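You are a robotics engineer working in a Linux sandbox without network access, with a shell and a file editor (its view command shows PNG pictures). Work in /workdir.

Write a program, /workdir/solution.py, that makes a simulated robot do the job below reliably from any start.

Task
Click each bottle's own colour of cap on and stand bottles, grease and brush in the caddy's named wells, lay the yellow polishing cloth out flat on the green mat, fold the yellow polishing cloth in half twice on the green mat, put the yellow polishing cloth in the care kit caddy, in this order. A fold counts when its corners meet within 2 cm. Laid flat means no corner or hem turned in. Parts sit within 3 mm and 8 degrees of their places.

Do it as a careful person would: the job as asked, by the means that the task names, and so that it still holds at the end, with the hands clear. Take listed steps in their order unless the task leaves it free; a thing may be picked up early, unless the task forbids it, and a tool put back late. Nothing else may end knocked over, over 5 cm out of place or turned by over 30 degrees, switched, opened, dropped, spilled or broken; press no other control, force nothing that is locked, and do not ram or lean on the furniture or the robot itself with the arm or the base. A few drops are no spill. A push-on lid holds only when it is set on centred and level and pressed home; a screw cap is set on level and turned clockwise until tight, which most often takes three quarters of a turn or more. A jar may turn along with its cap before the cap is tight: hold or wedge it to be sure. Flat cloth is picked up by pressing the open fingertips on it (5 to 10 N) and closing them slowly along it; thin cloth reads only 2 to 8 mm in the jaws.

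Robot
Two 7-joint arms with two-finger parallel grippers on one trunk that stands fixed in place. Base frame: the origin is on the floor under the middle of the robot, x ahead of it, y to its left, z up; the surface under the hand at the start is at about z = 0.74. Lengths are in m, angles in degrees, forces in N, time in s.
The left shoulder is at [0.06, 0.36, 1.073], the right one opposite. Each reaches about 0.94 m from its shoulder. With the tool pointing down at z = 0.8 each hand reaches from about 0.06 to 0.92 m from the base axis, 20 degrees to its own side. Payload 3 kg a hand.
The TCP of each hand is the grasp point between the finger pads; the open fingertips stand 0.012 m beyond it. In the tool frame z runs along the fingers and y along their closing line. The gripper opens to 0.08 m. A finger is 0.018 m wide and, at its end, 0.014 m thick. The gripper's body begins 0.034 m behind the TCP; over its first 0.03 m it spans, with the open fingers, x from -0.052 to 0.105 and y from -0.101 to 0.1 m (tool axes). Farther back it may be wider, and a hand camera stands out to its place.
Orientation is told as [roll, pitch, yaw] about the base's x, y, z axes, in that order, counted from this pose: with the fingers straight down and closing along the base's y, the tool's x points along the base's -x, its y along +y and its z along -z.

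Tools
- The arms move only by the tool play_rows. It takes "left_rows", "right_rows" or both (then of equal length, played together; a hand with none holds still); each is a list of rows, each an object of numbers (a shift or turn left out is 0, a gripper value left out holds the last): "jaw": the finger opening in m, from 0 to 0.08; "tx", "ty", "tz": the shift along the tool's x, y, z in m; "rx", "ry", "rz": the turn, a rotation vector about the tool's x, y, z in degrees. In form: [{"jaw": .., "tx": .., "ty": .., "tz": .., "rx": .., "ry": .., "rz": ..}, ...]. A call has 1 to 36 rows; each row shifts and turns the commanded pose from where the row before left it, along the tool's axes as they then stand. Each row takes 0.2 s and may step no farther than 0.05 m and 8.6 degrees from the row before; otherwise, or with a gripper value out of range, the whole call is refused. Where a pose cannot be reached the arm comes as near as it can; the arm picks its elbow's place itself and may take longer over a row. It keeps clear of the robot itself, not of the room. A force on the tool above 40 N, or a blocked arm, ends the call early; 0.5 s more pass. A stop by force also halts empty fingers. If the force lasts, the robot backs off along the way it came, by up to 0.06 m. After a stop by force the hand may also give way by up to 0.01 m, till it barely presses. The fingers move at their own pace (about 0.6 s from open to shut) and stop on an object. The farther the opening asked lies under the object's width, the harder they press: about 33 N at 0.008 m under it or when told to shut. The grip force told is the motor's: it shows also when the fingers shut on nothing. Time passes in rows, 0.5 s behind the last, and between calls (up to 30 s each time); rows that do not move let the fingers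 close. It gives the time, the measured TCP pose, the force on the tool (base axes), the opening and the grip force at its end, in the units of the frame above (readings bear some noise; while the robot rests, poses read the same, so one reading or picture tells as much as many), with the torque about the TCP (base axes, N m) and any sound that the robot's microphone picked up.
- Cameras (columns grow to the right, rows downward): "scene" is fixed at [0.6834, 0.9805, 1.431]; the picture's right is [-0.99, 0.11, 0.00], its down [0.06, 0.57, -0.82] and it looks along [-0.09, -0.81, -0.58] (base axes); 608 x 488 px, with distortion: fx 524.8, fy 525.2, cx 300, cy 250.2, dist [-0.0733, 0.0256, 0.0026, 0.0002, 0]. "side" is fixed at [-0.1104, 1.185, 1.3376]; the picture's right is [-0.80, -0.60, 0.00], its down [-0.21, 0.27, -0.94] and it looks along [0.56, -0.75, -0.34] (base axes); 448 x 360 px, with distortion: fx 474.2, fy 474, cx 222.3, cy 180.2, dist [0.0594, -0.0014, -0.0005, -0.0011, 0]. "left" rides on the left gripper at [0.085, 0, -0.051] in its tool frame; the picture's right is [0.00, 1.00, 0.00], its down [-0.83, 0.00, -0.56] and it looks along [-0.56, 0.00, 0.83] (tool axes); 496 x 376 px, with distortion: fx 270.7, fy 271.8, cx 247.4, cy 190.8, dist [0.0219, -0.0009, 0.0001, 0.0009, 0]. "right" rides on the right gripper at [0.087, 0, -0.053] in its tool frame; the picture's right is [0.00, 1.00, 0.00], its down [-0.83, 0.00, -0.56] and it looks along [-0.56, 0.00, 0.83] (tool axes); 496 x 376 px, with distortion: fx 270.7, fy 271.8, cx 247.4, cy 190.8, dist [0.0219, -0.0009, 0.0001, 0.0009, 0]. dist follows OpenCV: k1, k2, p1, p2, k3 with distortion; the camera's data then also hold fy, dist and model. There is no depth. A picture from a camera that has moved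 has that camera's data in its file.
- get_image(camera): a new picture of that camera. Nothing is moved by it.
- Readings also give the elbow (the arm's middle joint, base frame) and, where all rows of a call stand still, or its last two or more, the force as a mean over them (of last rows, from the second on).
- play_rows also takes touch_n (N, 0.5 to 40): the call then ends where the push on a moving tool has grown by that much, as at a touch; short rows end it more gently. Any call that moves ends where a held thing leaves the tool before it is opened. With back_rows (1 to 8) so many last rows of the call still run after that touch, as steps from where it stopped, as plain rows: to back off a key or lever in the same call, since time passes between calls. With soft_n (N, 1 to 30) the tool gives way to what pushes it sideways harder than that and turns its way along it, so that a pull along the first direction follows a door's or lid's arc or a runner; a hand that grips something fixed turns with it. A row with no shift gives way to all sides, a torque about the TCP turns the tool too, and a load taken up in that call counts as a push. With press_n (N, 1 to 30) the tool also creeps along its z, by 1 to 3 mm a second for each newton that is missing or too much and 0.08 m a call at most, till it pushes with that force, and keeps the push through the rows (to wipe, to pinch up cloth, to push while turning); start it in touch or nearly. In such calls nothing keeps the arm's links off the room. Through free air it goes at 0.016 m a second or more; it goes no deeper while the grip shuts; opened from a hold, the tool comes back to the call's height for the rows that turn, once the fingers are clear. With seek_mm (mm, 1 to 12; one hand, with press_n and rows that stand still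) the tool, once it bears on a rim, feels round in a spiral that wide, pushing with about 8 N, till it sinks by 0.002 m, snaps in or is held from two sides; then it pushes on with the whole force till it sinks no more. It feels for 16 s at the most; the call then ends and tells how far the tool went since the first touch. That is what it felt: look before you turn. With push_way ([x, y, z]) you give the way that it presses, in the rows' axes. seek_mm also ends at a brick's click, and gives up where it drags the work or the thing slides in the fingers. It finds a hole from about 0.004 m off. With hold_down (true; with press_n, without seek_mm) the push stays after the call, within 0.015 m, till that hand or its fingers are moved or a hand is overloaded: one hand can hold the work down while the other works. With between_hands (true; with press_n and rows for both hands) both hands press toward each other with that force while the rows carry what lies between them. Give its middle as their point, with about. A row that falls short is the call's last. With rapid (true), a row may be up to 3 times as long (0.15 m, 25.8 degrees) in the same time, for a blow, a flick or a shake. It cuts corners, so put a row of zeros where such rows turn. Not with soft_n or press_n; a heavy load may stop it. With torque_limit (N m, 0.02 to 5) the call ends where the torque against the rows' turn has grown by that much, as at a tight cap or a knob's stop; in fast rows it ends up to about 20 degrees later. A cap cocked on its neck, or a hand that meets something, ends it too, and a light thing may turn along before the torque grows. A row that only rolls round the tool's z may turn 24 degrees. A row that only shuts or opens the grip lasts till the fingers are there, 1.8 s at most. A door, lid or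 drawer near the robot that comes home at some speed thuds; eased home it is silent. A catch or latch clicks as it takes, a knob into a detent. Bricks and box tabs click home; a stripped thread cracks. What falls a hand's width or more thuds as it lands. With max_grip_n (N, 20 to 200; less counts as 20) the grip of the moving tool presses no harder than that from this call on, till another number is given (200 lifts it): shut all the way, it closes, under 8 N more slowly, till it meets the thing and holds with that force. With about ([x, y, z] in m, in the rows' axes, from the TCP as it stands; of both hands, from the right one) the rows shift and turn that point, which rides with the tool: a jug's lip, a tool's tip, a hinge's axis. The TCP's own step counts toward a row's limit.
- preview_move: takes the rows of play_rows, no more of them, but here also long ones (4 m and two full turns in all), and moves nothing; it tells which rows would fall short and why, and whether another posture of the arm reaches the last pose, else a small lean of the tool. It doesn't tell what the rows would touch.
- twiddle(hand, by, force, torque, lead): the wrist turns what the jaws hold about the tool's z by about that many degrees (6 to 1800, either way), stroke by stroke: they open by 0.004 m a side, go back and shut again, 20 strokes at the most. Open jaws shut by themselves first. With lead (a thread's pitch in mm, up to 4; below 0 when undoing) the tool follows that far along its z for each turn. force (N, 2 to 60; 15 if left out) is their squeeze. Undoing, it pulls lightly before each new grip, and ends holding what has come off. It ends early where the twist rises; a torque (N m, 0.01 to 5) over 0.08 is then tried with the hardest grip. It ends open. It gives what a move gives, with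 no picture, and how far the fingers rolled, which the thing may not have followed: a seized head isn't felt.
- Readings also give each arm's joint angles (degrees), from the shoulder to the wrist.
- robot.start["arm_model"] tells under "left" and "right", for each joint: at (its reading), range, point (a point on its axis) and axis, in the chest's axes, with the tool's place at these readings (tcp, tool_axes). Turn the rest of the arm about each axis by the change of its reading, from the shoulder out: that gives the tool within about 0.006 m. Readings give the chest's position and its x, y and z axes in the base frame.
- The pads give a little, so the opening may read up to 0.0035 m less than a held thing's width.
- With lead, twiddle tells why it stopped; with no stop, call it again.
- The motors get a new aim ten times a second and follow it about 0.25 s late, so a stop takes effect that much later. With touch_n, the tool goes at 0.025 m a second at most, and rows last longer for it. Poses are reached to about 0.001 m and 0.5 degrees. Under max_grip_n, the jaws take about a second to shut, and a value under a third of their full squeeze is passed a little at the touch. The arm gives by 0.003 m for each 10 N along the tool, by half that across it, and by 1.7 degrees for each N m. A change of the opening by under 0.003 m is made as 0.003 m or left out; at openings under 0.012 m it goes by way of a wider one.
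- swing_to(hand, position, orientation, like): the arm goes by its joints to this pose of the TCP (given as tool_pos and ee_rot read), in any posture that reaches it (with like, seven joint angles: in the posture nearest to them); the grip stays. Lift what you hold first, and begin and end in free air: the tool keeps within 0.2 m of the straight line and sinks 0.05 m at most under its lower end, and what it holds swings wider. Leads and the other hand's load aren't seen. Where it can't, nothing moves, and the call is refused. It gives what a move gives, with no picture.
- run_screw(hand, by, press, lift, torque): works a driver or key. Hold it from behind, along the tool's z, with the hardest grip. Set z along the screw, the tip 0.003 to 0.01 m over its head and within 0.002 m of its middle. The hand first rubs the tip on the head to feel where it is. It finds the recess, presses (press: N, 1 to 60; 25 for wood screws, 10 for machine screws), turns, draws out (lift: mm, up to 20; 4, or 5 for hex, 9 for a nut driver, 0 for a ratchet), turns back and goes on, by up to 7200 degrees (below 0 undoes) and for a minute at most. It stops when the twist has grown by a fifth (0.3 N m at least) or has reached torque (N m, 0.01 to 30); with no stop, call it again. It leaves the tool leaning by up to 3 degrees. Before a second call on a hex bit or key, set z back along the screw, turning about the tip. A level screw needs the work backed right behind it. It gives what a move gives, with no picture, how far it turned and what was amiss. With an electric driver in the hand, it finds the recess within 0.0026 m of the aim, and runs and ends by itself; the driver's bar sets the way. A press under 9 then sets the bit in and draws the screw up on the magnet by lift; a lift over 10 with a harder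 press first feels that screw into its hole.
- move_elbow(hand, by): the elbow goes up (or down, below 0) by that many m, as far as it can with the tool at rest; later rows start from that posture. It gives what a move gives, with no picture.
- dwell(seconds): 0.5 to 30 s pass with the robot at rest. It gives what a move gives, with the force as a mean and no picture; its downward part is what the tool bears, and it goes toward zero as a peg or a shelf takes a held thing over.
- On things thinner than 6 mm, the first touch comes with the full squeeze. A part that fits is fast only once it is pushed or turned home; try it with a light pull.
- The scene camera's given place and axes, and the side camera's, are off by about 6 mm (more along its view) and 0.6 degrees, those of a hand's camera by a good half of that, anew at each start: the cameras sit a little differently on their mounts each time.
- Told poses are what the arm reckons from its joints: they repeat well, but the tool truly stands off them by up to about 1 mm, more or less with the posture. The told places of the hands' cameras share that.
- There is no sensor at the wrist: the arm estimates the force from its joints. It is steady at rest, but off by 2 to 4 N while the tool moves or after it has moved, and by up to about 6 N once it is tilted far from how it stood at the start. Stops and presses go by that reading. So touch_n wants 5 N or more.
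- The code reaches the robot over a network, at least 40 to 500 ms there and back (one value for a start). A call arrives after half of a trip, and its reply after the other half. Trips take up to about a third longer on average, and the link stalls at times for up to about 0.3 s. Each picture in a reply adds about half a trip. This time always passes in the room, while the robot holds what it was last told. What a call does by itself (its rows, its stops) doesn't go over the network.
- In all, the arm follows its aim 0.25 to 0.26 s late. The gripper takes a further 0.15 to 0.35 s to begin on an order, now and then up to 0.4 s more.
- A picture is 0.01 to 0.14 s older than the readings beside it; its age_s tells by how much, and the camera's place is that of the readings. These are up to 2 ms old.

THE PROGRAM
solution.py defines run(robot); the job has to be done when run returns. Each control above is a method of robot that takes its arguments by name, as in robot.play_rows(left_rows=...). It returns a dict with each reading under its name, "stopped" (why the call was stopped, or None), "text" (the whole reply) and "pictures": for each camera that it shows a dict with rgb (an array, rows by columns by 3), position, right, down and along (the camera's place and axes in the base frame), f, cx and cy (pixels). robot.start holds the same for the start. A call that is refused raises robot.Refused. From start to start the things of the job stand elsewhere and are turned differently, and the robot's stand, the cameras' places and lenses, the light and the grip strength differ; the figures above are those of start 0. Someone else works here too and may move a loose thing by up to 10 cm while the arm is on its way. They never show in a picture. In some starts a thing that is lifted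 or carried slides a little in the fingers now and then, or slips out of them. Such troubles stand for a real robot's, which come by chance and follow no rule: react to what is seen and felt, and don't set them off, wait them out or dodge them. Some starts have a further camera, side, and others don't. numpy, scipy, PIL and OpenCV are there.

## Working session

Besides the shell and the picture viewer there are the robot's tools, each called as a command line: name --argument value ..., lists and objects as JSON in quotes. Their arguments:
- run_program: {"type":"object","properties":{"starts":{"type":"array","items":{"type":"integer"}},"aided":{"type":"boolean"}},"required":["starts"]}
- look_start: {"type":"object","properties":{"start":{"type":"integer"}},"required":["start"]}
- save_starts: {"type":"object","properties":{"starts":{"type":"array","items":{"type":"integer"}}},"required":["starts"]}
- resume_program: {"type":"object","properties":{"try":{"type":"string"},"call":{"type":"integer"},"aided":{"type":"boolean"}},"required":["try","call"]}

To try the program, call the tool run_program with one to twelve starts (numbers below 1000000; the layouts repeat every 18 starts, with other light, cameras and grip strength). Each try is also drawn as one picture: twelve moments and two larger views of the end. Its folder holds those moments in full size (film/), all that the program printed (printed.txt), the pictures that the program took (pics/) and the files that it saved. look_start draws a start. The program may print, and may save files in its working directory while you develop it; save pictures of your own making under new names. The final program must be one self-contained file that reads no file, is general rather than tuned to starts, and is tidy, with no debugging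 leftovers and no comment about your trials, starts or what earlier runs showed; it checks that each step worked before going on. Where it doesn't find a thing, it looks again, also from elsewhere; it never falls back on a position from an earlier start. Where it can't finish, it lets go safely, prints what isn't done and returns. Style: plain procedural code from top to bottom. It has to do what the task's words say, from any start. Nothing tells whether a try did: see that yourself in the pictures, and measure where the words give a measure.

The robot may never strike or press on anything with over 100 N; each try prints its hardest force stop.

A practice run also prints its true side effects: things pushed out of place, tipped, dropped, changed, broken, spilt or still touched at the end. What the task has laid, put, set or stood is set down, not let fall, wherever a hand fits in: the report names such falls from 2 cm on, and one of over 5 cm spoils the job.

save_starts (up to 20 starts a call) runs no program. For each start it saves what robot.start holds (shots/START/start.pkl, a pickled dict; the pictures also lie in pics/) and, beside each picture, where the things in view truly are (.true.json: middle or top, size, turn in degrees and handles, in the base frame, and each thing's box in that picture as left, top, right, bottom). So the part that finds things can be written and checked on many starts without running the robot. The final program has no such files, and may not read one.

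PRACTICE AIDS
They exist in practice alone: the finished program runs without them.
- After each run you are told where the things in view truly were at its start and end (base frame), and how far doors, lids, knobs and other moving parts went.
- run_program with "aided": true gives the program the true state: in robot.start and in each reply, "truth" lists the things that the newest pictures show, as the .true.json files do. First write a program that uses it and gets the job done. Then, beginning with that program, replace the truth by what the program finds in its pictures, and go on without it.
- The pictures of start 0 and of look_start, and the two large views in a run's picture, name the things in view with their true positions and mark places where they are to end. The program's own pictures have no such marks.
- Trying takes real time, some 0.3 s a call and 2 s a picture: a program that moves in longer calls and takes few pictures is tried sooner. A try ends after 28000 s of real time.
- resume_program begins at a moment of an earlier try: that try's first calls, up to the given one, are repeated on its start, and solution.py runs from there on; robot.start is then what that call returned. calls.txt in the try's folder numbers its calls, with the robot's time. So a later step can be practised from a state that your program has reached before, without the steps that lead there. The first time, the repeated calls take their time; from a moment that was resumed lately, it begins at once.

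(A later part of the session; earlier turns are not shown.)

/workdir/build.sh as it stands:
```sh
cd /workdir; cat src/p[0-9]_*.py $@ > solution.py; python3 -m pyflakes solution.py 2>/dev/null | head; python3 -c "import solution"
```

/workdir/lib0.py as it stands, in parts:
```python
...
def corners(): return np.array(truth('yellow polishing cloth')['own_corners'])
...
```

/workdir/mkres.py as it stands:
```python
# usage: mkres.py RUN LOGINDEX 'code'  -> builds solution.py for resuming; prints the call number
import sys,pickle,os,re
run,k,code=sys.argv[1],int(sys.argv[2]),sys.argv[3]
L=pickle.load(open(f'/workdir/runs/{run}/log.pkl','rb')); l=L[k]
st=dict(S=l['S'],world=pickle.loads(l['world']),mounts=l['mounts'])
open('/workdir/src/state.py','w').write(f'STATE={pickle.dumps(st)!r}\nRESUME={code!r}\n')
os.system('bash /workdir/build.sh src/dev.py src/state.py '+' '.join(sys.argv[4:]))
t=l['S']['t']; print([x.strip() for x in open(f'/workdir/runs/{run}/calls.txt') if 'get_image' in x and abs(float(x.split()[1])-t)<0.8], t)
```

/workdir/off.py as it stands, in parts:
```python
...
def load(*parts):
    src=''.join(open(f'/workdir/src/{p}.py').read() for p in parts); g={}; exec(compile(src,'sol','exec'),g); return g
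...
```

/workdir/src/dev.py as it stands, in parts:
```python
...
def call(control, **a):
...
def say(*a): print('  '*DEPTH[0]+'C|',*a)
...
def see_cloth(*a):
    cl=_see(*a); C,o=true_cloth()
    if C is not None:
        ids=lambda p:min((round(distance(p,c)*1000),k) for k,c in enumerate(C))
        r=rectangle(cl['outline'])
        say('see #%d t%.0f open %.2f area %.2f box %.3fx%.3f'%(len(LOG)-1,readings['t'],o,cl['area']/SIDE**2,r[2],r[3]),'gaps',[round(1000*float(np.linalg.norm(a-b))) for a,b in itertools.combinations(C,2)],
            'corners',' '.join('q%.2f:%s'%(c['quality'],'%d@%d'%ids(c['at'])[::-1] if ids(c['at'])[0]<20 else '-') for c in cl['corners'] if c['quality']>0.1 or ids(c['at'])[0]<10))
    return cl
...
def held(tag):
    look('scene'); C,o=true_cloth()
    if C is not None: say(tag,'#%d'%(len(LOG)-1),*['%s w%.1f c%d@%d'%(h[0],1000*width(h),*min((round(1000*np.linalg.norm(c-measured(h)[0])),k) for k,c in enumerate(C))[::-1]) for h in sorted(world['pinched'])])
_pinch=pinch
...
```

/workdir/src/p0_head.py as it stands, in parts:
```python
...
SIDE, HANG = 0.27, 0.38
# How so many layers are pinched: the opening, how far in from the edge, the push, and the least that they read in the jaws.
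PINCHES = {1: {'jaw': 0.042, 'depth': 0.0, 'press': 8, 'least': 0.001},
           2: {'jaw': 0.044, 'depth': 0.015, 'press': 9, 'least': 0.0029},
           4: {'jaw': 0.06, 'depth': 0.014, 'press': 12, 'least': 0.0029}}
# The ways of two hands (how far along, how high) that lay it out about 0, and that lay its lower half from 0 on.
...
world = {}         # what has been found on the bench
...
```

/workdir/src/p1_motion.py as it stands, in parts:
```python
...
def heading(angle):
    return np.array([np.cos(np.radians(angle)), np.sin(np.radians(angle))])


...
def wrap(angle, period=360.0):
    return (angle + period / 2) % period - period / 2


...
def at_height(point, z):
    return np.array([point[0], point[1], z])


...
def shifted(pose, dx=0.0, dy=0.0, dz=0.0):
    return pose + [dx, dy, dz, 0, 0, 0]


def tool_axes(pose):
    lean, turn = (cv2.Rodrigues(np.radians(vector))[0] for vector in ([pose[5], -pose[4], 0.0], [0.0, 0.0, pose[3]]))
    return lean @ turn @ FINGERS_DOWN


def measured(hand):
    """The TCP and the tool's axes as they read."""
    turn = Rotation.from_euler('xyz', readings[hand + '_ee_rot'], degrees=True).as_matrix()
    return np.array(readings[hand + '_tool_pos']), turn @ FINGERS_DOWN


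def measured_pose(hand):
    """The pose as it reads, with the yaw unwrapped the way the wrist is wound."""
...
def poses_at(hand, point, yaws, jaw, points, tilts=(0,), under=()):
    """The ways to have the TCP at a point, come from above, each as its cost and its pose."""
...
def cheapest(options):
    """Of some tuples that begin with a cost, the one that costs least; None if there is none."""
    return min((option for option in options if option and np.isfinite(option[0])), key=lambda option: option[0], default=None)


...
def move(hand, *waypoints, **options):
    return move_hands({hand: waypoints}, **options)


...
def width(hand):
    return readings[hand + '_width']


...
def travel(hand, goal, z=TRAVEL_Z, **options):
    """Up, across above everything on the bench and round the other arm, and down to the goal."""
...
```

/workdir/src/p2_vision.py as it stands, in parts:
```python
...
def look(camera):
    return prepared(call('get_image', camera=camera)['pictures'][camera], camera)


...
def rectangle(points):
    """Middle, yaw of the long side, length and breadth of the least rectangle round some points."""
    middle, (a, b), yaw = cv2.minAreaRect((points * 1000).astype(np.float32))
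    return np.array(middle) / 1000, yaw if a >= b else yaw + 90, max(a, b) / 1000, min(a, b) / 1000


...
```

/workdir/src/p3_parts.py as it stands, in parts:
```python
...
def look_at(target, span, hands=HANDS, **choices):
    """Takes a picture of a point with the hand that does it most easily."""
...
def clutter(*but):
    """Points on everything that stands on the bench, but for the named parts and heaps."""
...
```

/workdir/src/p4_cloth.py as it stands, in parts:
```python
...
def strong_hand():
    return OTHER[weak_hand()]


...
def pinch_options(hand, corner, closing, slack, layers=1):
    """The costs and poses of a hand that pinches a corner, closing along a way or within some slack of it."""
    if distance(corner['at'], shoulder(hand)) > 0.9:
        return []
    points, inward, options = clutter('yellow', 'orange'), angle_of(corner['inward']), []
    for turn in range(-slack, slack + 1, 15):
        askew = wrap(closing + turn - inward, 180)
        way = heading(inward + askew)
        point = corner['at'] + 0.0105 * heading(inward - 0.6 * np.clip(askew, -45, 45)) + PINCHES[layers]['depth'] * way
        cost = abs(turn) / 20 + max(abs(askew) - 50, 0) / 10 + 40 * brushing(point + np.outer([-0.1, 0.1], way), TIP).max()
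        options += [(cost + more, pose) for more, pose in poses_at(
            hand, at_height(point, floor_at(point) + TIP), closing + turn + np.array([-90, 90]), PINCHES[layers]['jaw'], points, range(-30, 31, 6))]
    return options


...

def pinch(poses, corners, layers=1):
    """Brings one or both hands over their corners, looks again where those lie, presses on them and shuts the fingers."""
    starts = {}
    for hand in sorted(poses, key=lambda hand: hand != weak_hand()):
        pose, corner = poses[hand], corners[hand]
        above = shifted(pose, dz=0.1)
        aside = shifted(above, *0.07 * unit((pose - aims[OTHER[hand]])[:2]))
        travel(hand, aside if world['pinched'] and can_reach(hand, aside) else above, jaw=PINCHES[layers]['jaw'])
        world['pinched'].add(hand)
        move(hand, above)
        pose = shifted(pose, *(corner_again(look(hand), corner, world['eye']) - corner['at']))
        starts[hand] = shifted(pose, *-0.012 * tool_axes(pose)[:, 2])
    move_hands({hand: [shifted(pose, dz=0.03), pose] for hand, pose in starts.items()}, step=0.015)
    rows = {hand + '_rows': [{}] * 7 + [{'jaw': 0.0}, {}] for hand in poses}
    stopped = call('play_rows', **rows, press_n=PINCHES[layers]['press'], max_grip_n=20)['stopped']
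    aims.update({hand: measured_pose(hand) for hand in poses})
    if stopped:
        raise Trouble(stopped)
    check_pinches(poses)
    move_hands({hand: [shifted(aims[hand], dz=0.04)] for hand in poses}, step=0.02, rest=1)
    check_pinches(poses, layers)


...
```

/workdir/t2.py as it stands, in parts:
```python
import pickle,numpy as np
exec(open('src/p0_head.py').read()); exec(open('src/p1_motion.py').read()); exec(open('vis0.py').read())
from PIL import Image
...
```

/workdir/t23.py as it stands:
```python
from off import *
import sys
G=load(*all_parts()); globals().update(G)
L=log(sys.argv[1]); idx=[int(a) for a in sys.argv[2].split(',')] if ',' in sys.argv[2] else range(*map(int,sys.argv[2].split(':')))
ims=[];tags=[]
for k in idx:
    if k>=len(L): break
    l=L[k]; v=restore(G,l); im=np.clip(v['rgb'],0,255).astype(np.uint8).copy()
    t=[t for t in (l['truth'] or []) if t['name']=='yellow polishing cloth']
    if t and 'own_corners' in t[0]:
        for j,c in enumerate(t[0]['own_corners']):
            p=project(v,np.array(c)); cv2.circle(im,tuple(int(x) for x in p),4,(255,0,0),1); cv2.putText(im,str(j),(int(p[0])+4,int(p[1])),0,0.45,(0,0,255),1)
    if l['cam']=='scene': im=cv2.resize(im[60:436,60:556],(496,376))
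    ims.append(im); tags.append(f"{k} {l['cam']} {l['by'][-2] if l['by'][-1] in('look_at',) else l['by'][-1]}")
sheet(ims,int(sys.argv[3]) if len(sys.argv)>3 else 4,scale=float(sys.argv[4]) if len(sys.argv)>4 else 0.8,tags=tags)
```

View /workdir/v/a.png

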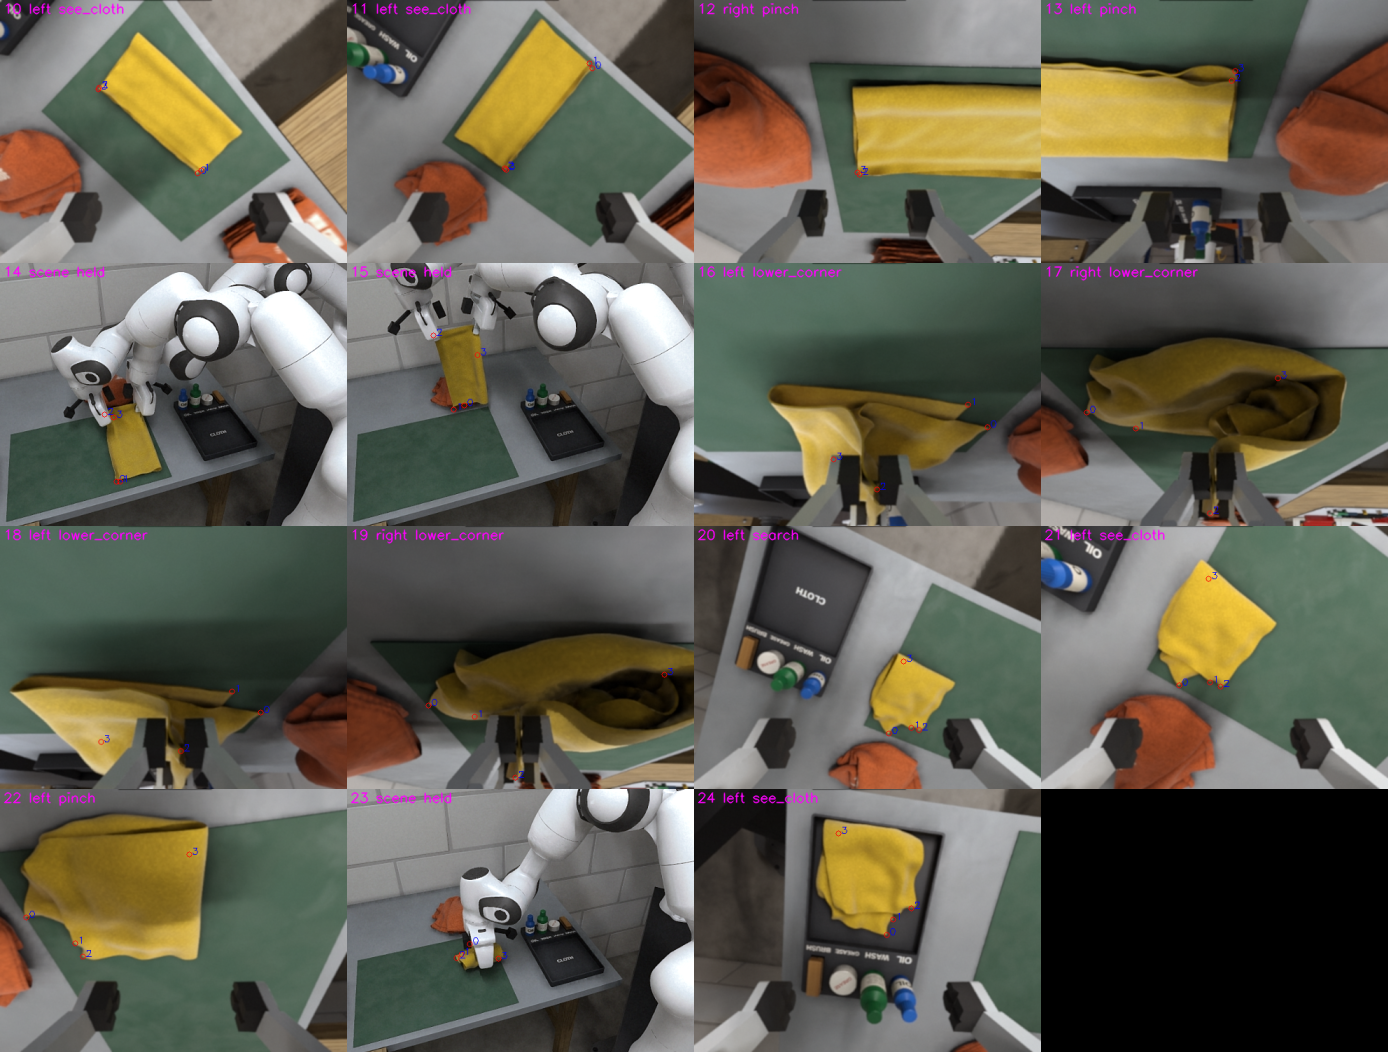

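```bash
cd /workdir && grep -h -i 'gap' runs/029_start1/out.txt | cut -c1-200 | tail -5; python3 - <<'E'
import pickle
C=pickle.load(open('/workdir/runs/034_start1/calls.pkl','rb'))
print([(round(c['S']['t']),c['S']['left_width'],c['S']['left_grip_force']) for c in C if 'press_n' in c['a']])
C=pickle.load(open('/workdir/runs/014_start1/calls.pkl','rb'))
print([(round(c['S']['t']),c['S']['left_width'],c['S']['left_grip_force']) for c in C if 'max_grip_n' in c['a']])
E
cat > src/exp2.py <<'E'

def crease(force=12, jaw=0.02, count=4, inside=0.008):
    cloth = see_cloth()
    middle, yaw, length, _ = rectangle(cloth['outline'])
    outward = heading(world['spine'] + wrap(yaw + 90 - world['spine'], 180))
    edge = np.percentile((cloth['outline'] - middle) @ outward, 85)
    hand = strong_hand(); points = clutter('yellow', 'orange')
    for k, along in enumerate((np.arange(count) + 0.5) / count * SIDE - SIDE / 2):
        spot = middle + (edge - inside) * outward + along * heading(yaw)
        pose = cheapest(poses_at(hand, at_height(spot, MAT_TOP + TIP), [yaw - 90, yaw + 90], jaw, points, range(-30, 31, 6)))[1]
        if k == 0: travel(hand, shifted(pose, dz=0.05), jaw=jaw)
        move(hand, shifted(pose, dz=0.045), shifted(pose, dz=0.006), step=0.015)
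        call('play_rows', **{hand + '_rows': [{}] * 6}, press_n=force)
        aims[hand] = measured_pose(hand); say('crease z %.4f' % (aims[hand][2] - TIP - MAT_TOP), readings[hand + '_force'])
        move(hand, shifted(pose, dz=0.045), step=0.02)
def side_look(span=0.2):
    cloth = see_cloth()
    middle, yaw, length, _ = rectangle(cloth['outline'])
    for end in (-1, 1):
        try: look_at(at_height(middle + end * 0.1 * heading(yaw), MAT_TOP), span, tilts=(30, 20))
        except Trouble: pass
    look('scene')
E
python3 mkres.py 034_start1 10 "side_look(); crease(); side_look()" src/exp2.py
```

```text
gap 0.014091921733789259 {'right': np.float64(45.0), 'left': np.float64(-135.00000000000003)}
fold2 #18 pair gaps [0.013, 0.034, 0.043, 0.025, 0.034, 0.009]
[(792, 0.0023, 20.5), (837, 0.0798, 0.1), (842, 0.0795, 0.1), (871, 0.0101, 18.5), (922, 0.0067, 19.5)]
[(37, 0.08, 0.0), (62, 0.08, 0.0), (87, 0.08, 0.1), (116, 0.08, 0.0), (142, 0.08, 0.0), (166, 0.08, 0.0)]
['373 829.1 s get_image'] 828.9
```

resume_program --try "034_start1" --call 373 --aided true

```text
start 1: the program ran to its end; ended at 874 s after 29 calls; force stops 0; side effects: none; picture: runs/035_start1/film.png
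truly, at the start (base frame, m): oil bottle middle [0.608, 0.11, 0.784], turned -133.0 degrees; wash bottle middle [0.654, 0.0, 0.789], turned 94.0 degrees; grease tub middle [0.544, 0.149, 0.759], turned -122.0 degrees; chain brush middle [0.477, 0.229, 0.758], turned -60.0 degrees; bottle cap middle [0.408, 0.288, 0.75], turned -146.0 degrees; bottle cap middle [0.438, 0.323, 0.75], turned 42.0 degrees; yellow polishing cloth middle [0.632, -0.114, 0.755], its own corners [[0.617, -0.138, 0.741], [0.556, -0.068, 0.741], [0.617, -0.172, 0.759], [0.7, -0.228, 0.741]], 28% lying open; green mat top [0.709, 0.38, 0.742], turned 135.0 degrees; care kit caddy top [0.377, 0.121, 0.744], turned -135.0 degrees; care kit caddy middle [0.408, 0.09, 0.751], turned -135.0 degrees; orange t-shirt middle [0.799, 0.089, 0.762], its own corners (two of the hem, then the upper outer ends) [[0.818, 0.141, 0.743], [0.8, 0.082, 0.742], [0.732, 0.11, 0.741], [0.911, 0.039, 0.741]], the middle of its top edge [0.792, 0.032, 0.742], 22% lying open
truly, at the end (base frame, m): oil bottle middle [0.524, 0.071, 0.788], turned -133.0 degrees; wash bottle middle [0.493, 0.039, 0.793], turned 104.0 degrees; grease tub middle [0.46, 0.007, 0.763], turned -92.0 degrees; chain brush middle [0.429, -0.026, 0.762], turned -135.0 degrees; bottle cap middle [0.524, 0.071, 0.826], turned -167.0 degrees; bottle cap middle [0.493, 0.039, 0.836], turned 12.0 degrees; yellow polishing cloth middle [0.65, 0.382, 0.746], its own corners [[0.786, 0.449, 0.753], [0.781, 0.457, 0.749], [0.616, 0.24, 0.759], [0.618, 0.236, 0.753]], 50% lying open; green mat top [0.709, 0.38, 0.742], turned 135.0 degrees; care kit caddy top [0.377, 0.121, 0.744], turned -135.0 degrees; folded orange t-shirt middle [0.94, 0.648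, 0.792], turned -135.0 degrees; folded orange t-shirt middle [0.949, 0.638, 0.771], turned -134.0 degrees; folded orange t-shirt middle [0.945, 0.646, 0.75], turned -136.0 degrees; orange t-shirt middle [0.799, 0.09, 0.762], its own corners (two of the hem, then the upper outer ends) [[0.818, 0.141, 0.743], [0.8, 0.082, 0.742], [0.732, 0.11, 0.741], [0.911, 0.039, 0.741]], the middle of its top edge [0.792, 0.032, 0.742], 22% lying open
```

```bash
cd /workdir && grep -v '^ *!' runs/035_start1/out.txt | cut -c1-260 | grep 'C|'; python3 t23.py 035_start1 0,1,2,3,5,6,7,8 4 0.8
```

```text
C| see #0 t830 open 0.50 area 0.54 box 0.290x0.140 gaps [12, 269, 271, 272, 274, 7] corners q0.95:3@5 q0.72:0@4 q0.42:- q0.56:-
C| see #4 t839 open 0.50 area 0.53 box 0.290x0.140 gaps [12, 269, 271, 272, 274, 7] corners q0.87:3@4 q0.72:0@4 q0.56:- q0.43:-
C| crease z 0.0022 [-3.5, 0.6, 13.5]
C| crease z 0.0023 [-1.3, -0.7, 12.8]
C| crease z 0.0022 [-1.9, -1.5, 10.9]
C| crease z 0.0025 [-3.3, 0.3, 12.5]
C| see #5 t868 open 0.50 area 0.54 box 0.287x0.141 gaps [10, 269, 271, 273, 275, 7] corners q0.87:3@4 q0.66:0@4 q0.23:- q0.60:-
```

View /workdir/v/a.png

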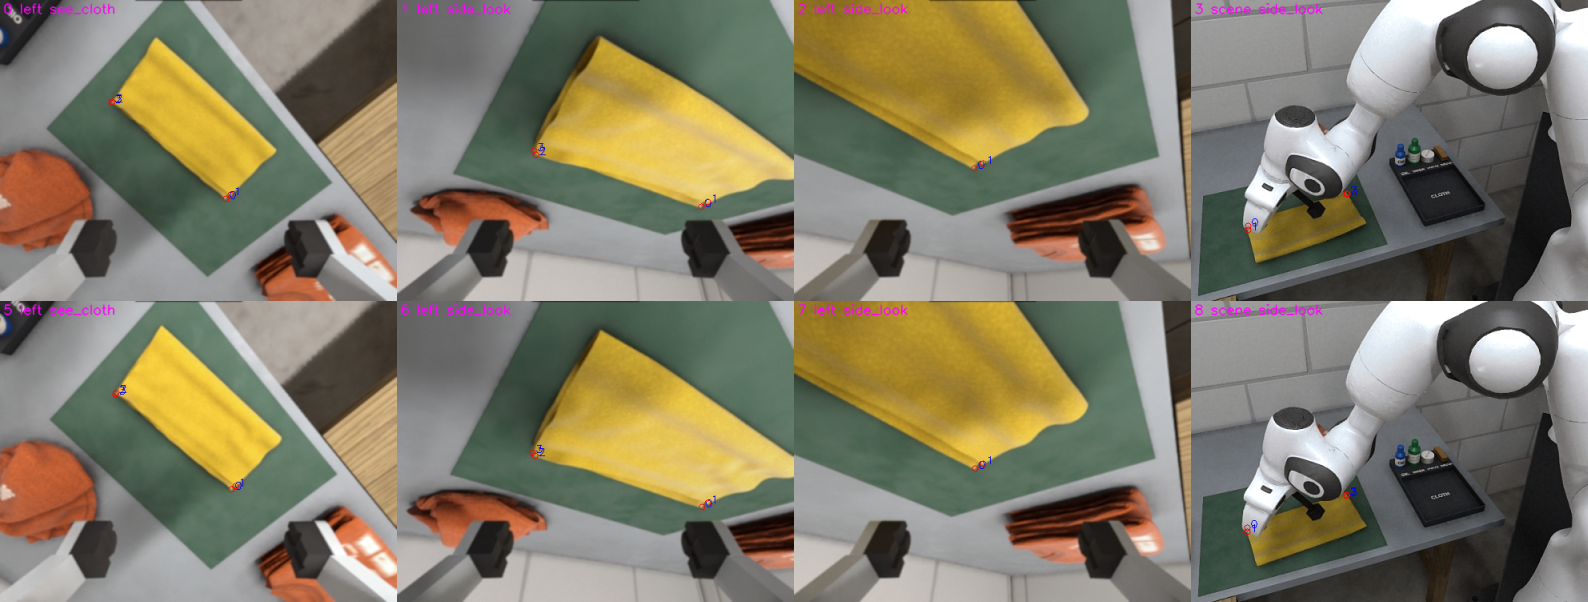

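```bash
cd /workdir && python3 - <<'E'
p='src/p0_head.py'; s=open(p).read()
s=s.replace("""# How so many layers are pinched: the opening, how far in from the edge, the push, and the least that they read in the jaws.
PINCHES = {1: {'jaw': 0.042, 'depth': 0.0, 'press': 8, 'least': 0.001},
           2: {'jaw': 0.044, 'depth': 0.015, 'press': 9, 'least': 0.0029},
           4: {'jaw': 0.06, 'depth': 0.014, 'press': 12, 'least': 0.0029}}""","""# How so many layers are pinched: the opening, how far in from the corner and then along the closing line,
# the push, and the least that they read in the jaws.
PINCHES = {1: {'jaw': 0.042, 'inset': 0.0105, 'depth': 0.0, 'press': 8, 'least': 0.001},
           2: {'jaw': 0.026, 'inset': 0.0147, 'depth': 0.0145, 'press': 9, 'least': 0.0029},
           4: {'jaw': 0.06, 'inset': 0.0105, 'depth': 0.014, 'press': 12, 'least': 0.0029}}""")
open(p,'w').write(s)
p='src/p4_cloth.py'; s=open(p).read()
s=s.replace("point = corner['at'] + 0.0105 * heading(inward","point = corner['at'] + PINCHES[layers]['inset'] * heading(inward")
open(p,'w').write(s)
p='src/dev.py'; s=open(p).read()
s=s.replace("""*['%s w%.1f c%d@%d'%(h[0],1000*width(h),*min((round(1000*np.linalg.norm(c-measured(h)[0])),k) for k,c in enumerate(C))[::-1]) for h in sorted(world['pinched'])])""",
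"""*['%s w%.1f %s'%(h[0],1000*width(h),' '.join('c%d%s'%(k,(1000*(c-measured(h)[0])@measured(h)[1]).round().astype(int).tolist()) for k,c in enumerate(C) if np.linalg.norm(c-measured(h)[0])<0.06)) for h in sorted(world['pinched'])])""")
open(p,'w').write(s)
E
python3 mkres.py 034_start1 11 "fold(2); see_cloth(0.3)"
```

```text
['380 847.4 s get_image'] 847.2
```

resume_program --try "034_start1" --call 380 --aided true

```text
start 1: the program ran to its end; ended at 873 s after 12 calls; force stops 0; side effects: polish cloth is still touched; picture: runs/036_start1/film.png
truly, at the start (base frame, m): oil bottle middle [0.608, 0.11, 0.784], turned -133.0 degrees; wash bottle middle [0.654, 0.0, 0.789], turned 94.0 degrees; grease tub middle [0.544, 0.149, 0.759], turned -122.0 degrees; chain brush middle [0.477, 0.229, 0.758], turned -60.0 degrees; bottle cap middle [0.408, 0.288, 0.75], turned -146.0 degrees; bottle cap middle [0.438, 0.323, 0.75], turned 42.0 degrees; yellow polishing cloth middle [0.632, -0.114, 0.755], its own corners [[0.617, -0.138, 0.741], [0.556, -0.068, 0.741], [0.617, -0.172, 0.759], [0.7, -0.228, 0.741]], 28% lying open; green mat top [0.709, 0.38, 0.742], turned 135.0 degrees; care kit caddy top [0.377, 0.121, 0.744], turned -135.0 degrees; care kit caddy middle [0.408, 0.09, 0.751], turned -135.0 degrees; orange t-shirt middle [0.799, 0.089, 0.762], its own corners (two of the hem, then the upper outer ends) [[0.818, 0.141, 0.743], [0.8, 0.082, 0.742], [0.732, 0.11, 0.741], [0.911, 0.039, 0.741]], the middle of its top edge [0.792, 0.032, 0.742], 22% lying open
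truly, at the end (base frame, m): oil bottle middle [0.524, 0.071, 0.788], turned -133.0 degrees; wash bottle middle [0.493, 0.039, 0.793], turned 104.0 degrees; grease tub middle [0.46, 0.007, 0.763], turned -92.0 degrees; chain brush middle [0.429, -0.026, 0.762], turned -135.0 degrees; bottle cap middle [0.524, 0.071, 0.826], turned -167.0 degrees; bottle cap middle [0.493, 0.039, 0.836], turned 12.0 degrees; yellow polishing cloth middle [0.609, 0.29, 0.746], its own corners [[0.564, 0.434, 0.753], [0.557, 0.429, 0.75], [0.729, 0.25, 0.743], [0.746, 0.241, 0.745]], 48% lying open; green mat top [0.709, 0.38, 0.742], turned 135.0 degrees; care kit caddy top [0.377, 0.121, 0.744], turned -135.0 degrees; orange t-shirt middle [0.799, 0.089, 0.762], its own corners (two of the hem, then the upper outer ends) [[0.818, 0.141, 0.743], [0.8, 0.082, 0.742], [0.732, 0.11, 0.741], [0.911, 0.039, 0.741]], the middle of its top edge [0.792, 0.032, 0.742], 22% lying open; care kit caddy middle [0.408, 0.09, 0.751], turned -135.0 degrees
rn _pinch(*a,**k)
                ~~~~~~^^^^^^^^
  File "solution.py", line 1222, in pinch
    check_pinches(poses)
    ~~~~~~~~~~~~~^^^^^^^
  File "solution.py", line 1229, in check_pinches
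    raise Trouble('the fingers do not hold the cloth')
<run_path>.Trouble: the fingers do not hold the cloth
```

```bash
cd /workdir && grep -v '^ *!' runs/036_start1/out.txt | cut -c1-260 | grep 'C|';  python3 - <<'E'
import pickle
C=pickle.load(open('/workdir/runs/036_start1/calls.pkl','rb'))
for c in C[-2:]: print(c['a'],c['S']['text'][:900])
E
python3 t23.py 036_start1 1:4 3 1.0
```

```text
C| fold
  C| see #0 t848 open 0.49 area 0.53 box 0.291x0.139 gaps [11, 267, 269, 271, 274, 8] corners q0.42:- q0.89:3@6 q0.71:0@1 q0.50:-
  C| again right #1 moved [4. 5.] true []
  C| again left #2 moved [ 4. -2.] true [[5.0, -0.0, 17.0], [-0.0, -2.0, 11.0]]
  C| pinch #3 l w7.0 c2[15, 2, 12] c3[19, 20, 8] r w0.0 
{'right_rows': 6, 'left_rows': 6} t: 867.8
left_tool_pos: [0.7219, 0.2457, 0.7671]
left_ee_rot: [-0.3, -18.1, -132.6]
left_force: [-0.3, 0.2, 0.5]
left_ft_torque: [0.03, -0.14, 0.21]
left_width: 0.0261
left_grip_force: 0.2
left_joint angles: [11.2, 52.0, -5.7, 84.1, 22.8, 57.3, -140.0]
left_elbow: [0.355, 0.3099, 1.203]
right_tool_pos: [0.6466, 0.1652, 0.767]
right_ee_rot: [0.2, -18.1, 47.2]
right_force: [-0.7, -0.4, 1.6]
right_ft_torque: [0.06, -0.06, 0.08]
right_width: 0.0258
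right_grip_force: 0.1
right_joint angles: [28.2, 62.2, 17.1, 75.4, -23.9, 27.5, 6.6]
right_elbow: [0.3269, -0.1891, 1.1511]
left joints allow a turn about the tool's z of: [100.0, -270.0]
right joints allow a turn about the tool's z of: [150.0, -230.0]
chest position: [0.0001, -0.0, 1.0728]
chest axes: [[1.0, 0.0, -0.0001], [0.0, 1.0, 0.0], [0.0001, 0.0, 1.0]]
{'left_rows': 9, 'right_rows': 9, 'press_n': 9, 'max_grip_n': 20} t: 872.2
left_tool_pos: [0.7203, 0.2429, 0.7588]
left_ee_rot: [0.0, -17.7, -132.5]
left_force: [-2.1, 1.2, 9.1]
left_mean force: [-1.1, 0.95, 7.39]
left_ft_torque: [0.04, -0.09, 0.05]
left_width: 0.007
left_grip_force: 19.9
left_joint angles: [11.3, 52.5, -5.4, 84.6, 22.8, 55.7, -139.9]
left_elbow: [0.356, 0.3089, 1.2002]
right_tool_pos: [0.6508, 0.1696, 0.7584]
right_ee_rot: [0.0, -18.2, 47.1]
right_force: [-0.7, -1.9, 8.7]
right_mean force: [-0.44, -1.62, 6.16]
right_ft_torque: [-0.03, 0.05, 0.12]
right_width: 0.0
right_grip_force: 29.4
right_joint angles: [29.0, 64.6, 16.8, 72.2, -23.8, 28.1, 6.3]
right_elbow: [0.328, -0.185, 1.1369]
left joints allow a turn about the tool's z of: [100.0, -270.0]
right joints allow a turn about the tool's z of: [140.0, -230.0]
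chest position: [-0.0004, -0.0001, 1.0728]
chest axes: [[1.0, 0.0, 0.0004], [0.0, 1.0, 0.0001], [-0.0004, -0.0001, 1.0]]
```

View /workdir/v/a.png

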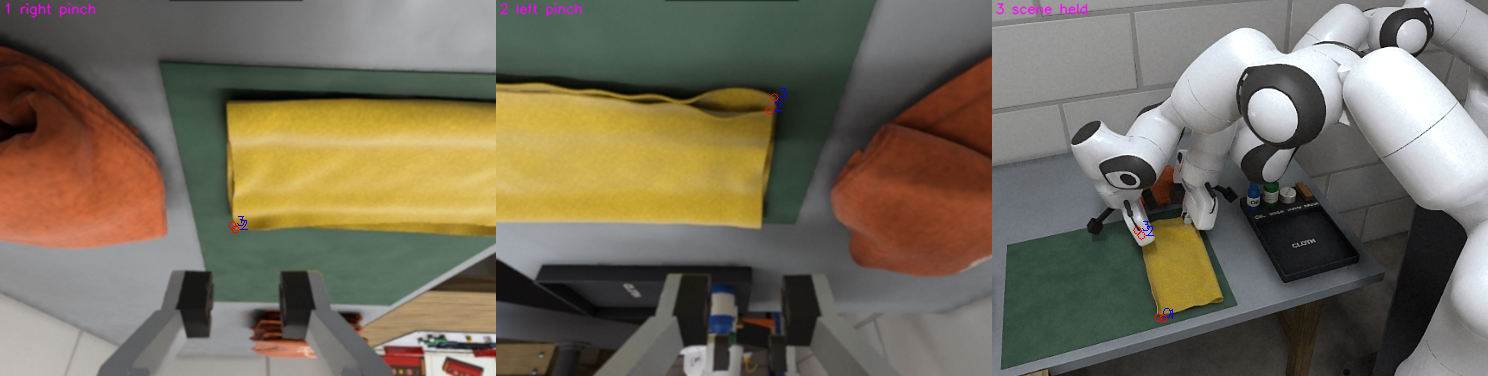

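```bash
cd /workdir && python3 - <<'E'
p='src/p0_head.py'; s=open(p).read()
s=s.replace("2: {'jaw': 0.026, 'inset': 0.0147, 'depth': 0.0145,","2: {'jaw': 0.044, 'inset': 0.0147, 'depth': 0.0,")
open(p,'w').write(s)
p='src/p4_cloth.py'; s=open(p).read()
s=s.replace("""    rows = {hand + '_rows': [{}] * 7 + [{'jaw': 0.0}, {}] for hand in poses}
""","""    rows = {hand + '_rows': [{}] * 7 + closing_rows(poses[hand], corners[hand]['inward'], PINCHES[layers]['jaw']) for hand in poses}
""")
s=s.replace('''def pinch(poses, corners, layers=1):''','''def closing_rows(pose, inward, jaw):
    """Rows that shut the fingers while the inner one stays put: it pins all layers, and the outer one sweeps their edges up."""
    side, openings = np.sign(tool_axes(pose)[:2, 1] @ inward), np.append(np.linspace(jaw, 0.013, 8), 0.0)
    return [{'jaw': float(after), 'ty': float(side * min(before - after, 0.008) / 2)} for before, after in zip(openings, openings[1:])] + [{}] * 4


def pinch(poses, corners, layers=1):''')
open(p,'w').write(s)
E
python3 mkres.py 034_start1 11 "fold(2); see_cloth(0.3)"
```

```text
['380 847.4 s get_image'] 847.2
```

resume_program --try "034_start1" --call 380 --aided true

```text
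start 1: the program ran to its end; ended at 875 s after 13 calls; force stops 0; side effects: polish cloth is still touched; picture: runs/037_start1/film.png
truly, at the start (base frame, m): oil bottle middle [0.608, 0.11, 0.784], turned -133.0 degrees; wash bottle middle [0.654, 0.0, 0.789], turned 94.0 degrees; grease tub middle [0.544, 0.149, 0.759], turned -122.0 degrees; chain brush middle [0.477, 0.229, 0.758], turned -60.0 degrees; bottle cap middle [0.408, 0.288, 0.75], turned -146.0 degrees; bottle cap middle [0.438, 0.323, 0.75], turned 42.0 degrees; yellow polishing cloth middle [0.632, -0.114, 0.755], its own corners [[0.617, -0.138, 0.741], [0.556, -0.068, 0.741], [0.617, -0.172, 0.759], [0.7, -0.228, 0.741]], 28% lying open; green mat top [0.709, 0.38, 0.742], turned 135.0 degrees; care kit caddy top [0.377, 0.121, 0.744], turned -135.0 degrees; care kit caddy middle [0.408, 0.09, 0.751], turned -135.0 degrees; orange t-shirt middle [0.799, 0.089, 0.762], its own corners (two of the hem, then the upper outer ends) [[0.818, 0.141, 0.743], [0.8, 0.082, 0.742], [0.732, 0.11, 0.741], [0.911, 0.039, 0.741]], the middle of its top edge [0.792, 0.032, 0.742], 22% lying open
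truly, at the end (base frame, m): oil bottle middle [0.524, 0.071, 0.788], turned -133.0 degrees; wash bottle middle [0.493, 0.039, 0.793], turned 104.0 degrees; grease tub middle [0.46, 0.007, 0.763], turned -92.0 degrees; chain brush middle [0.429, -0.026, 0.762], turned -135.0 degrees; bottle cap middle [0.524, 0.071, 0.826], turned -167.0 degrees; bottle cap middle [0.493, 0.039, 0.836], turned 12.0 degrees; yellow polishing cloth middle [0.609, 0.29, 0.753], its own corners [[0.563, 0.432, 0.753], [0.555, 0.427, 0.751], [0.727, 0.259, 0.795], [0.721, 0.251, 0.792]], 44% lying open; green mat top [0.709, 0.38, 0.742], turned 135.0 degrees; care kit caddy top [0.377, 0.121, 0.744], turned -135.0 degrees; orange t-shirt middle [0.799, 0.089, 0.762], its own corners (two of the hem, then the upper outer ends) [[0.818, 0.141, 0.743], [0.8, 0.082, 0.742], [0.732, 0.11, 0.741], [0.911, 0.039, 0.741]], the middle of its top edge [0.792, 0.032, 0.742], 22% lying open; care kit caddy middle [0.408, 0.09, 0.751], turned -135.0 degrees
)
                ~~~~~~^^^^^^^^
  File "solution.py", line 1230, in pinch
    check_pinches(poses, layers)
    ~~~~~~~~~~~~~^^^^^^^^^^^^^^^
  File "solution.py", line 1235, in check_pinches
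    raise Trouble('the fingers do not hold the cloth')
<run_path>.Trouble: the fingers do not hold the cloth
```

```bash
cd /workdir && cat > last.sh <<'E'
cd /workdir; r=$(ls runs | sort | tail -1); echo $r; grep 'C|\|Trouble\|Error\|Trying' runs/$r/out.txt | cut -c1-${W:-230}; [ -n "$1" ] && python3 t23.py $r "$@"; true
E
bash last.sh 1:10 4 0.75
```

```text
037_start1
C| fold
  C| see #0 t848 open 0.49 area 0.53 box 0.290x0.139 gaps [11, 267, 269, 271, 274, 8] corners q0.43:- q0.75:3@6 q0.58:0@1 q0.60:-
  C| again right #1 moved [5. 4.] true []
  C| again left #2 moved [ 3. -0.] true [[4.0, -2.0, 17.0], [-1.0, -3.0, 11.0]]
  C| pinch #3 l w2.9 c2[18, -1, -8] c3[10, 0, -2] r w2.3 
    raise Trouble('the fingers do not hold the cloth')
<run_path>.Trouble: the fingers do not hold the cloth
```

View /workdir/v/a.png

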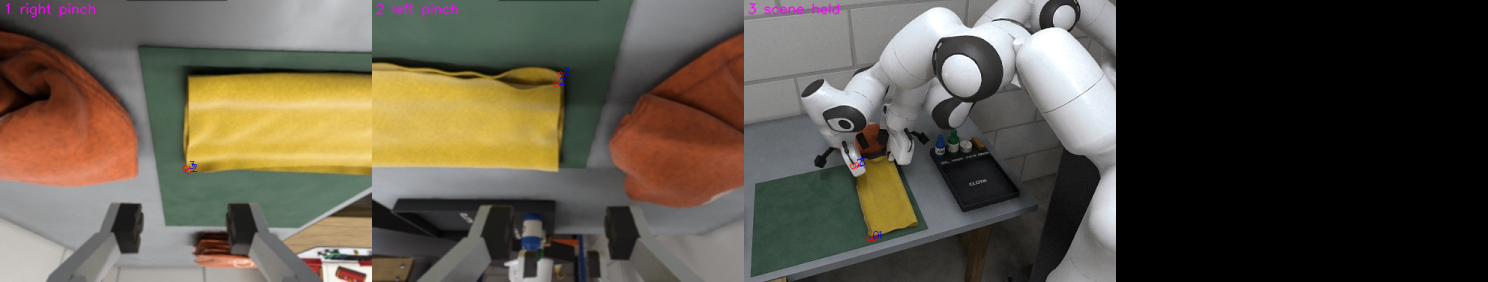

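```bash
cd /workdir && sed -i "s/'inset': 0.0147, 'depth': 0.0, 'press': 9, 'least': 0.0029/'inset': 0.0147, 'depth': 0.0, 'press': 9, 'least': 0.001/" src/p0_head.py && python3 mkres.py 034_start1 11 "fold(2); see_cloth(0.3); look('scene')"
```

```text
['380 847.4 s get_image'] 847.2
```

resume_program --try "034_start1" --call 380 --aided true

```text
start 1: the program ran to its end; ended at 916 s after 35 calls; force stops 0; side effects: none; picture: runs/038_start1/film.png
truly, at the start (base frame, m): oil bottle middle [0.608, 0.11, 0.784], turned -133.0 degrees; wash bottle middle [0.654, 0.0, 0.789], turned 94.0 degrees; grease tub middle [0.544, 0.149, 0.759], turned -122.0 degrees; chain brush middle [0.477, 0.229, 0.758], turned -60.0 degrees; bottle cap middle [0.408, 0.288, 0.75], turned -146.0 degrees; bottle cap middle [0.438, 0.323, 0.75], turned 42.0 degrees; yellow polishing cloth middle [0.632, -0.114, 0.755], its own corners [[0.617, -0.138, 0.741], [0.556, -0.068, 0.741], [0.617, -0.172, 0.759], [0.7, -0.228, 0.741]], 28% lying open; green mat top [0.709, 0.38, 0.742], turned 135.0 degrees; care kit caddy top [0.377, 0.121, 0.744], turned -135.0 degrees; care kit caddy middle [0.408, 0.09, 0.751], turned -135.0 degrees; orange t-shirt middle [0.799, 0.089, 0.762], its own corners (two of the hem, then the upper outer ends) [[0.818, 0.141, 0.743], [0.8, 0.082, 0.742], [0.732, 0.11, 0.741], [0.911, 0.039, 0.741]], the middle of its top edge [0.792, 0.032, 0.742], 22% lying open
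truly, at the end (base frame, m): oil bottle middle [0.524, 0.071, 0.788], turned -133.0 degrees; wash bottle middle [0.493, 0.039, 0.793], turned 104.0 degrees; grease tub middle [0.46, 0.007, 0.763], turned -92.0 degrees; chain brush middle [0.429, -0.026, 0.762], turned -135.0 degrees; bottle cap middle [0.524, 0.071, 0.826], turned -167.0 degrees; bottle cap middle [0.493, 0.039, 0.836], turned 12.0 degrees; yellow polishing cloth middle [0.685, 0.244, 0.749], its own corners [[0.792, 0.237, 0.749], [0.744, 0.277, 0.743], [0.756, 0.243, 0.768], [0.753, 0.241, 0.763]], 27% lying open; green mat top [0.709, 0.38, 0.742], turned 135.0 degrees; care kit caddy top [0.377, 0.121, 0.744], turned -135.0 degrees; orange t-shirt middle [0.799, 0.089, 0.762], its own corners (two of the hem, then the upper outer ends) [[0.818, 0.141, 0.743], [0.8, 0.082, 0.742], [0.732, 0.11, 0.741], [0.911, 0.039, 0.741]], the middle of its top edge [0.792, 0.032, 0.742], 22% lying open; care kit caddy middle [0.408, 0.09, 0.751], turned -135.0 degrees
```

```bash
cd /workdir && bash last.sh 3:11 4 0.75
```

```text
038_start1
C| fold
  C| see #0 t848 open 0.49 area 0.53 box 0.290x0.139 gaps [11, 267, 269, 271, 274, 8] corners q0.43:- q0.75:3@6 q0.58:0@1 q0.60:-
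  C| again right #1 moved [4. 4.] true []
  C| again left #2 moved [ 3. -2.] true [[5.0, -1.0, 17.0], [0.0, -2.0, 11.0]]
  C| pinch #3 l w3.2 c2[14, 0, -9] c3[8, 0, 2] r w2.0 
  C| taut 0.100 -> 0.109 base [-0.149 -0.12 ] way -270 line -180 L[ 0. 18.] R[180.  18.] #4 l w3.2 c2[13, 0, -9] c3[9, 1, 1] r w2.0 
  C| lower left 0.08 #5 seen [-0.012 -0.081] true [[-0.017, -0.082, 0.005]]
  C| lower right 0.08 #6 seen [-0.011  0.035] true []
  C| lower left 0.04 #7 seen [-0.013 -0.085] true [[-0.017, -0.082, 0.005]]
  C| lower right 0.04 #8 seen [-0.007  0.039] true []
C| see #10 t915 open 0.27 area 0.28 box 0.157x0.145 gaps [63, 41, 42, 44, 42, 6] corners q0.69:0@4 q0.29:- q0.57:-
```

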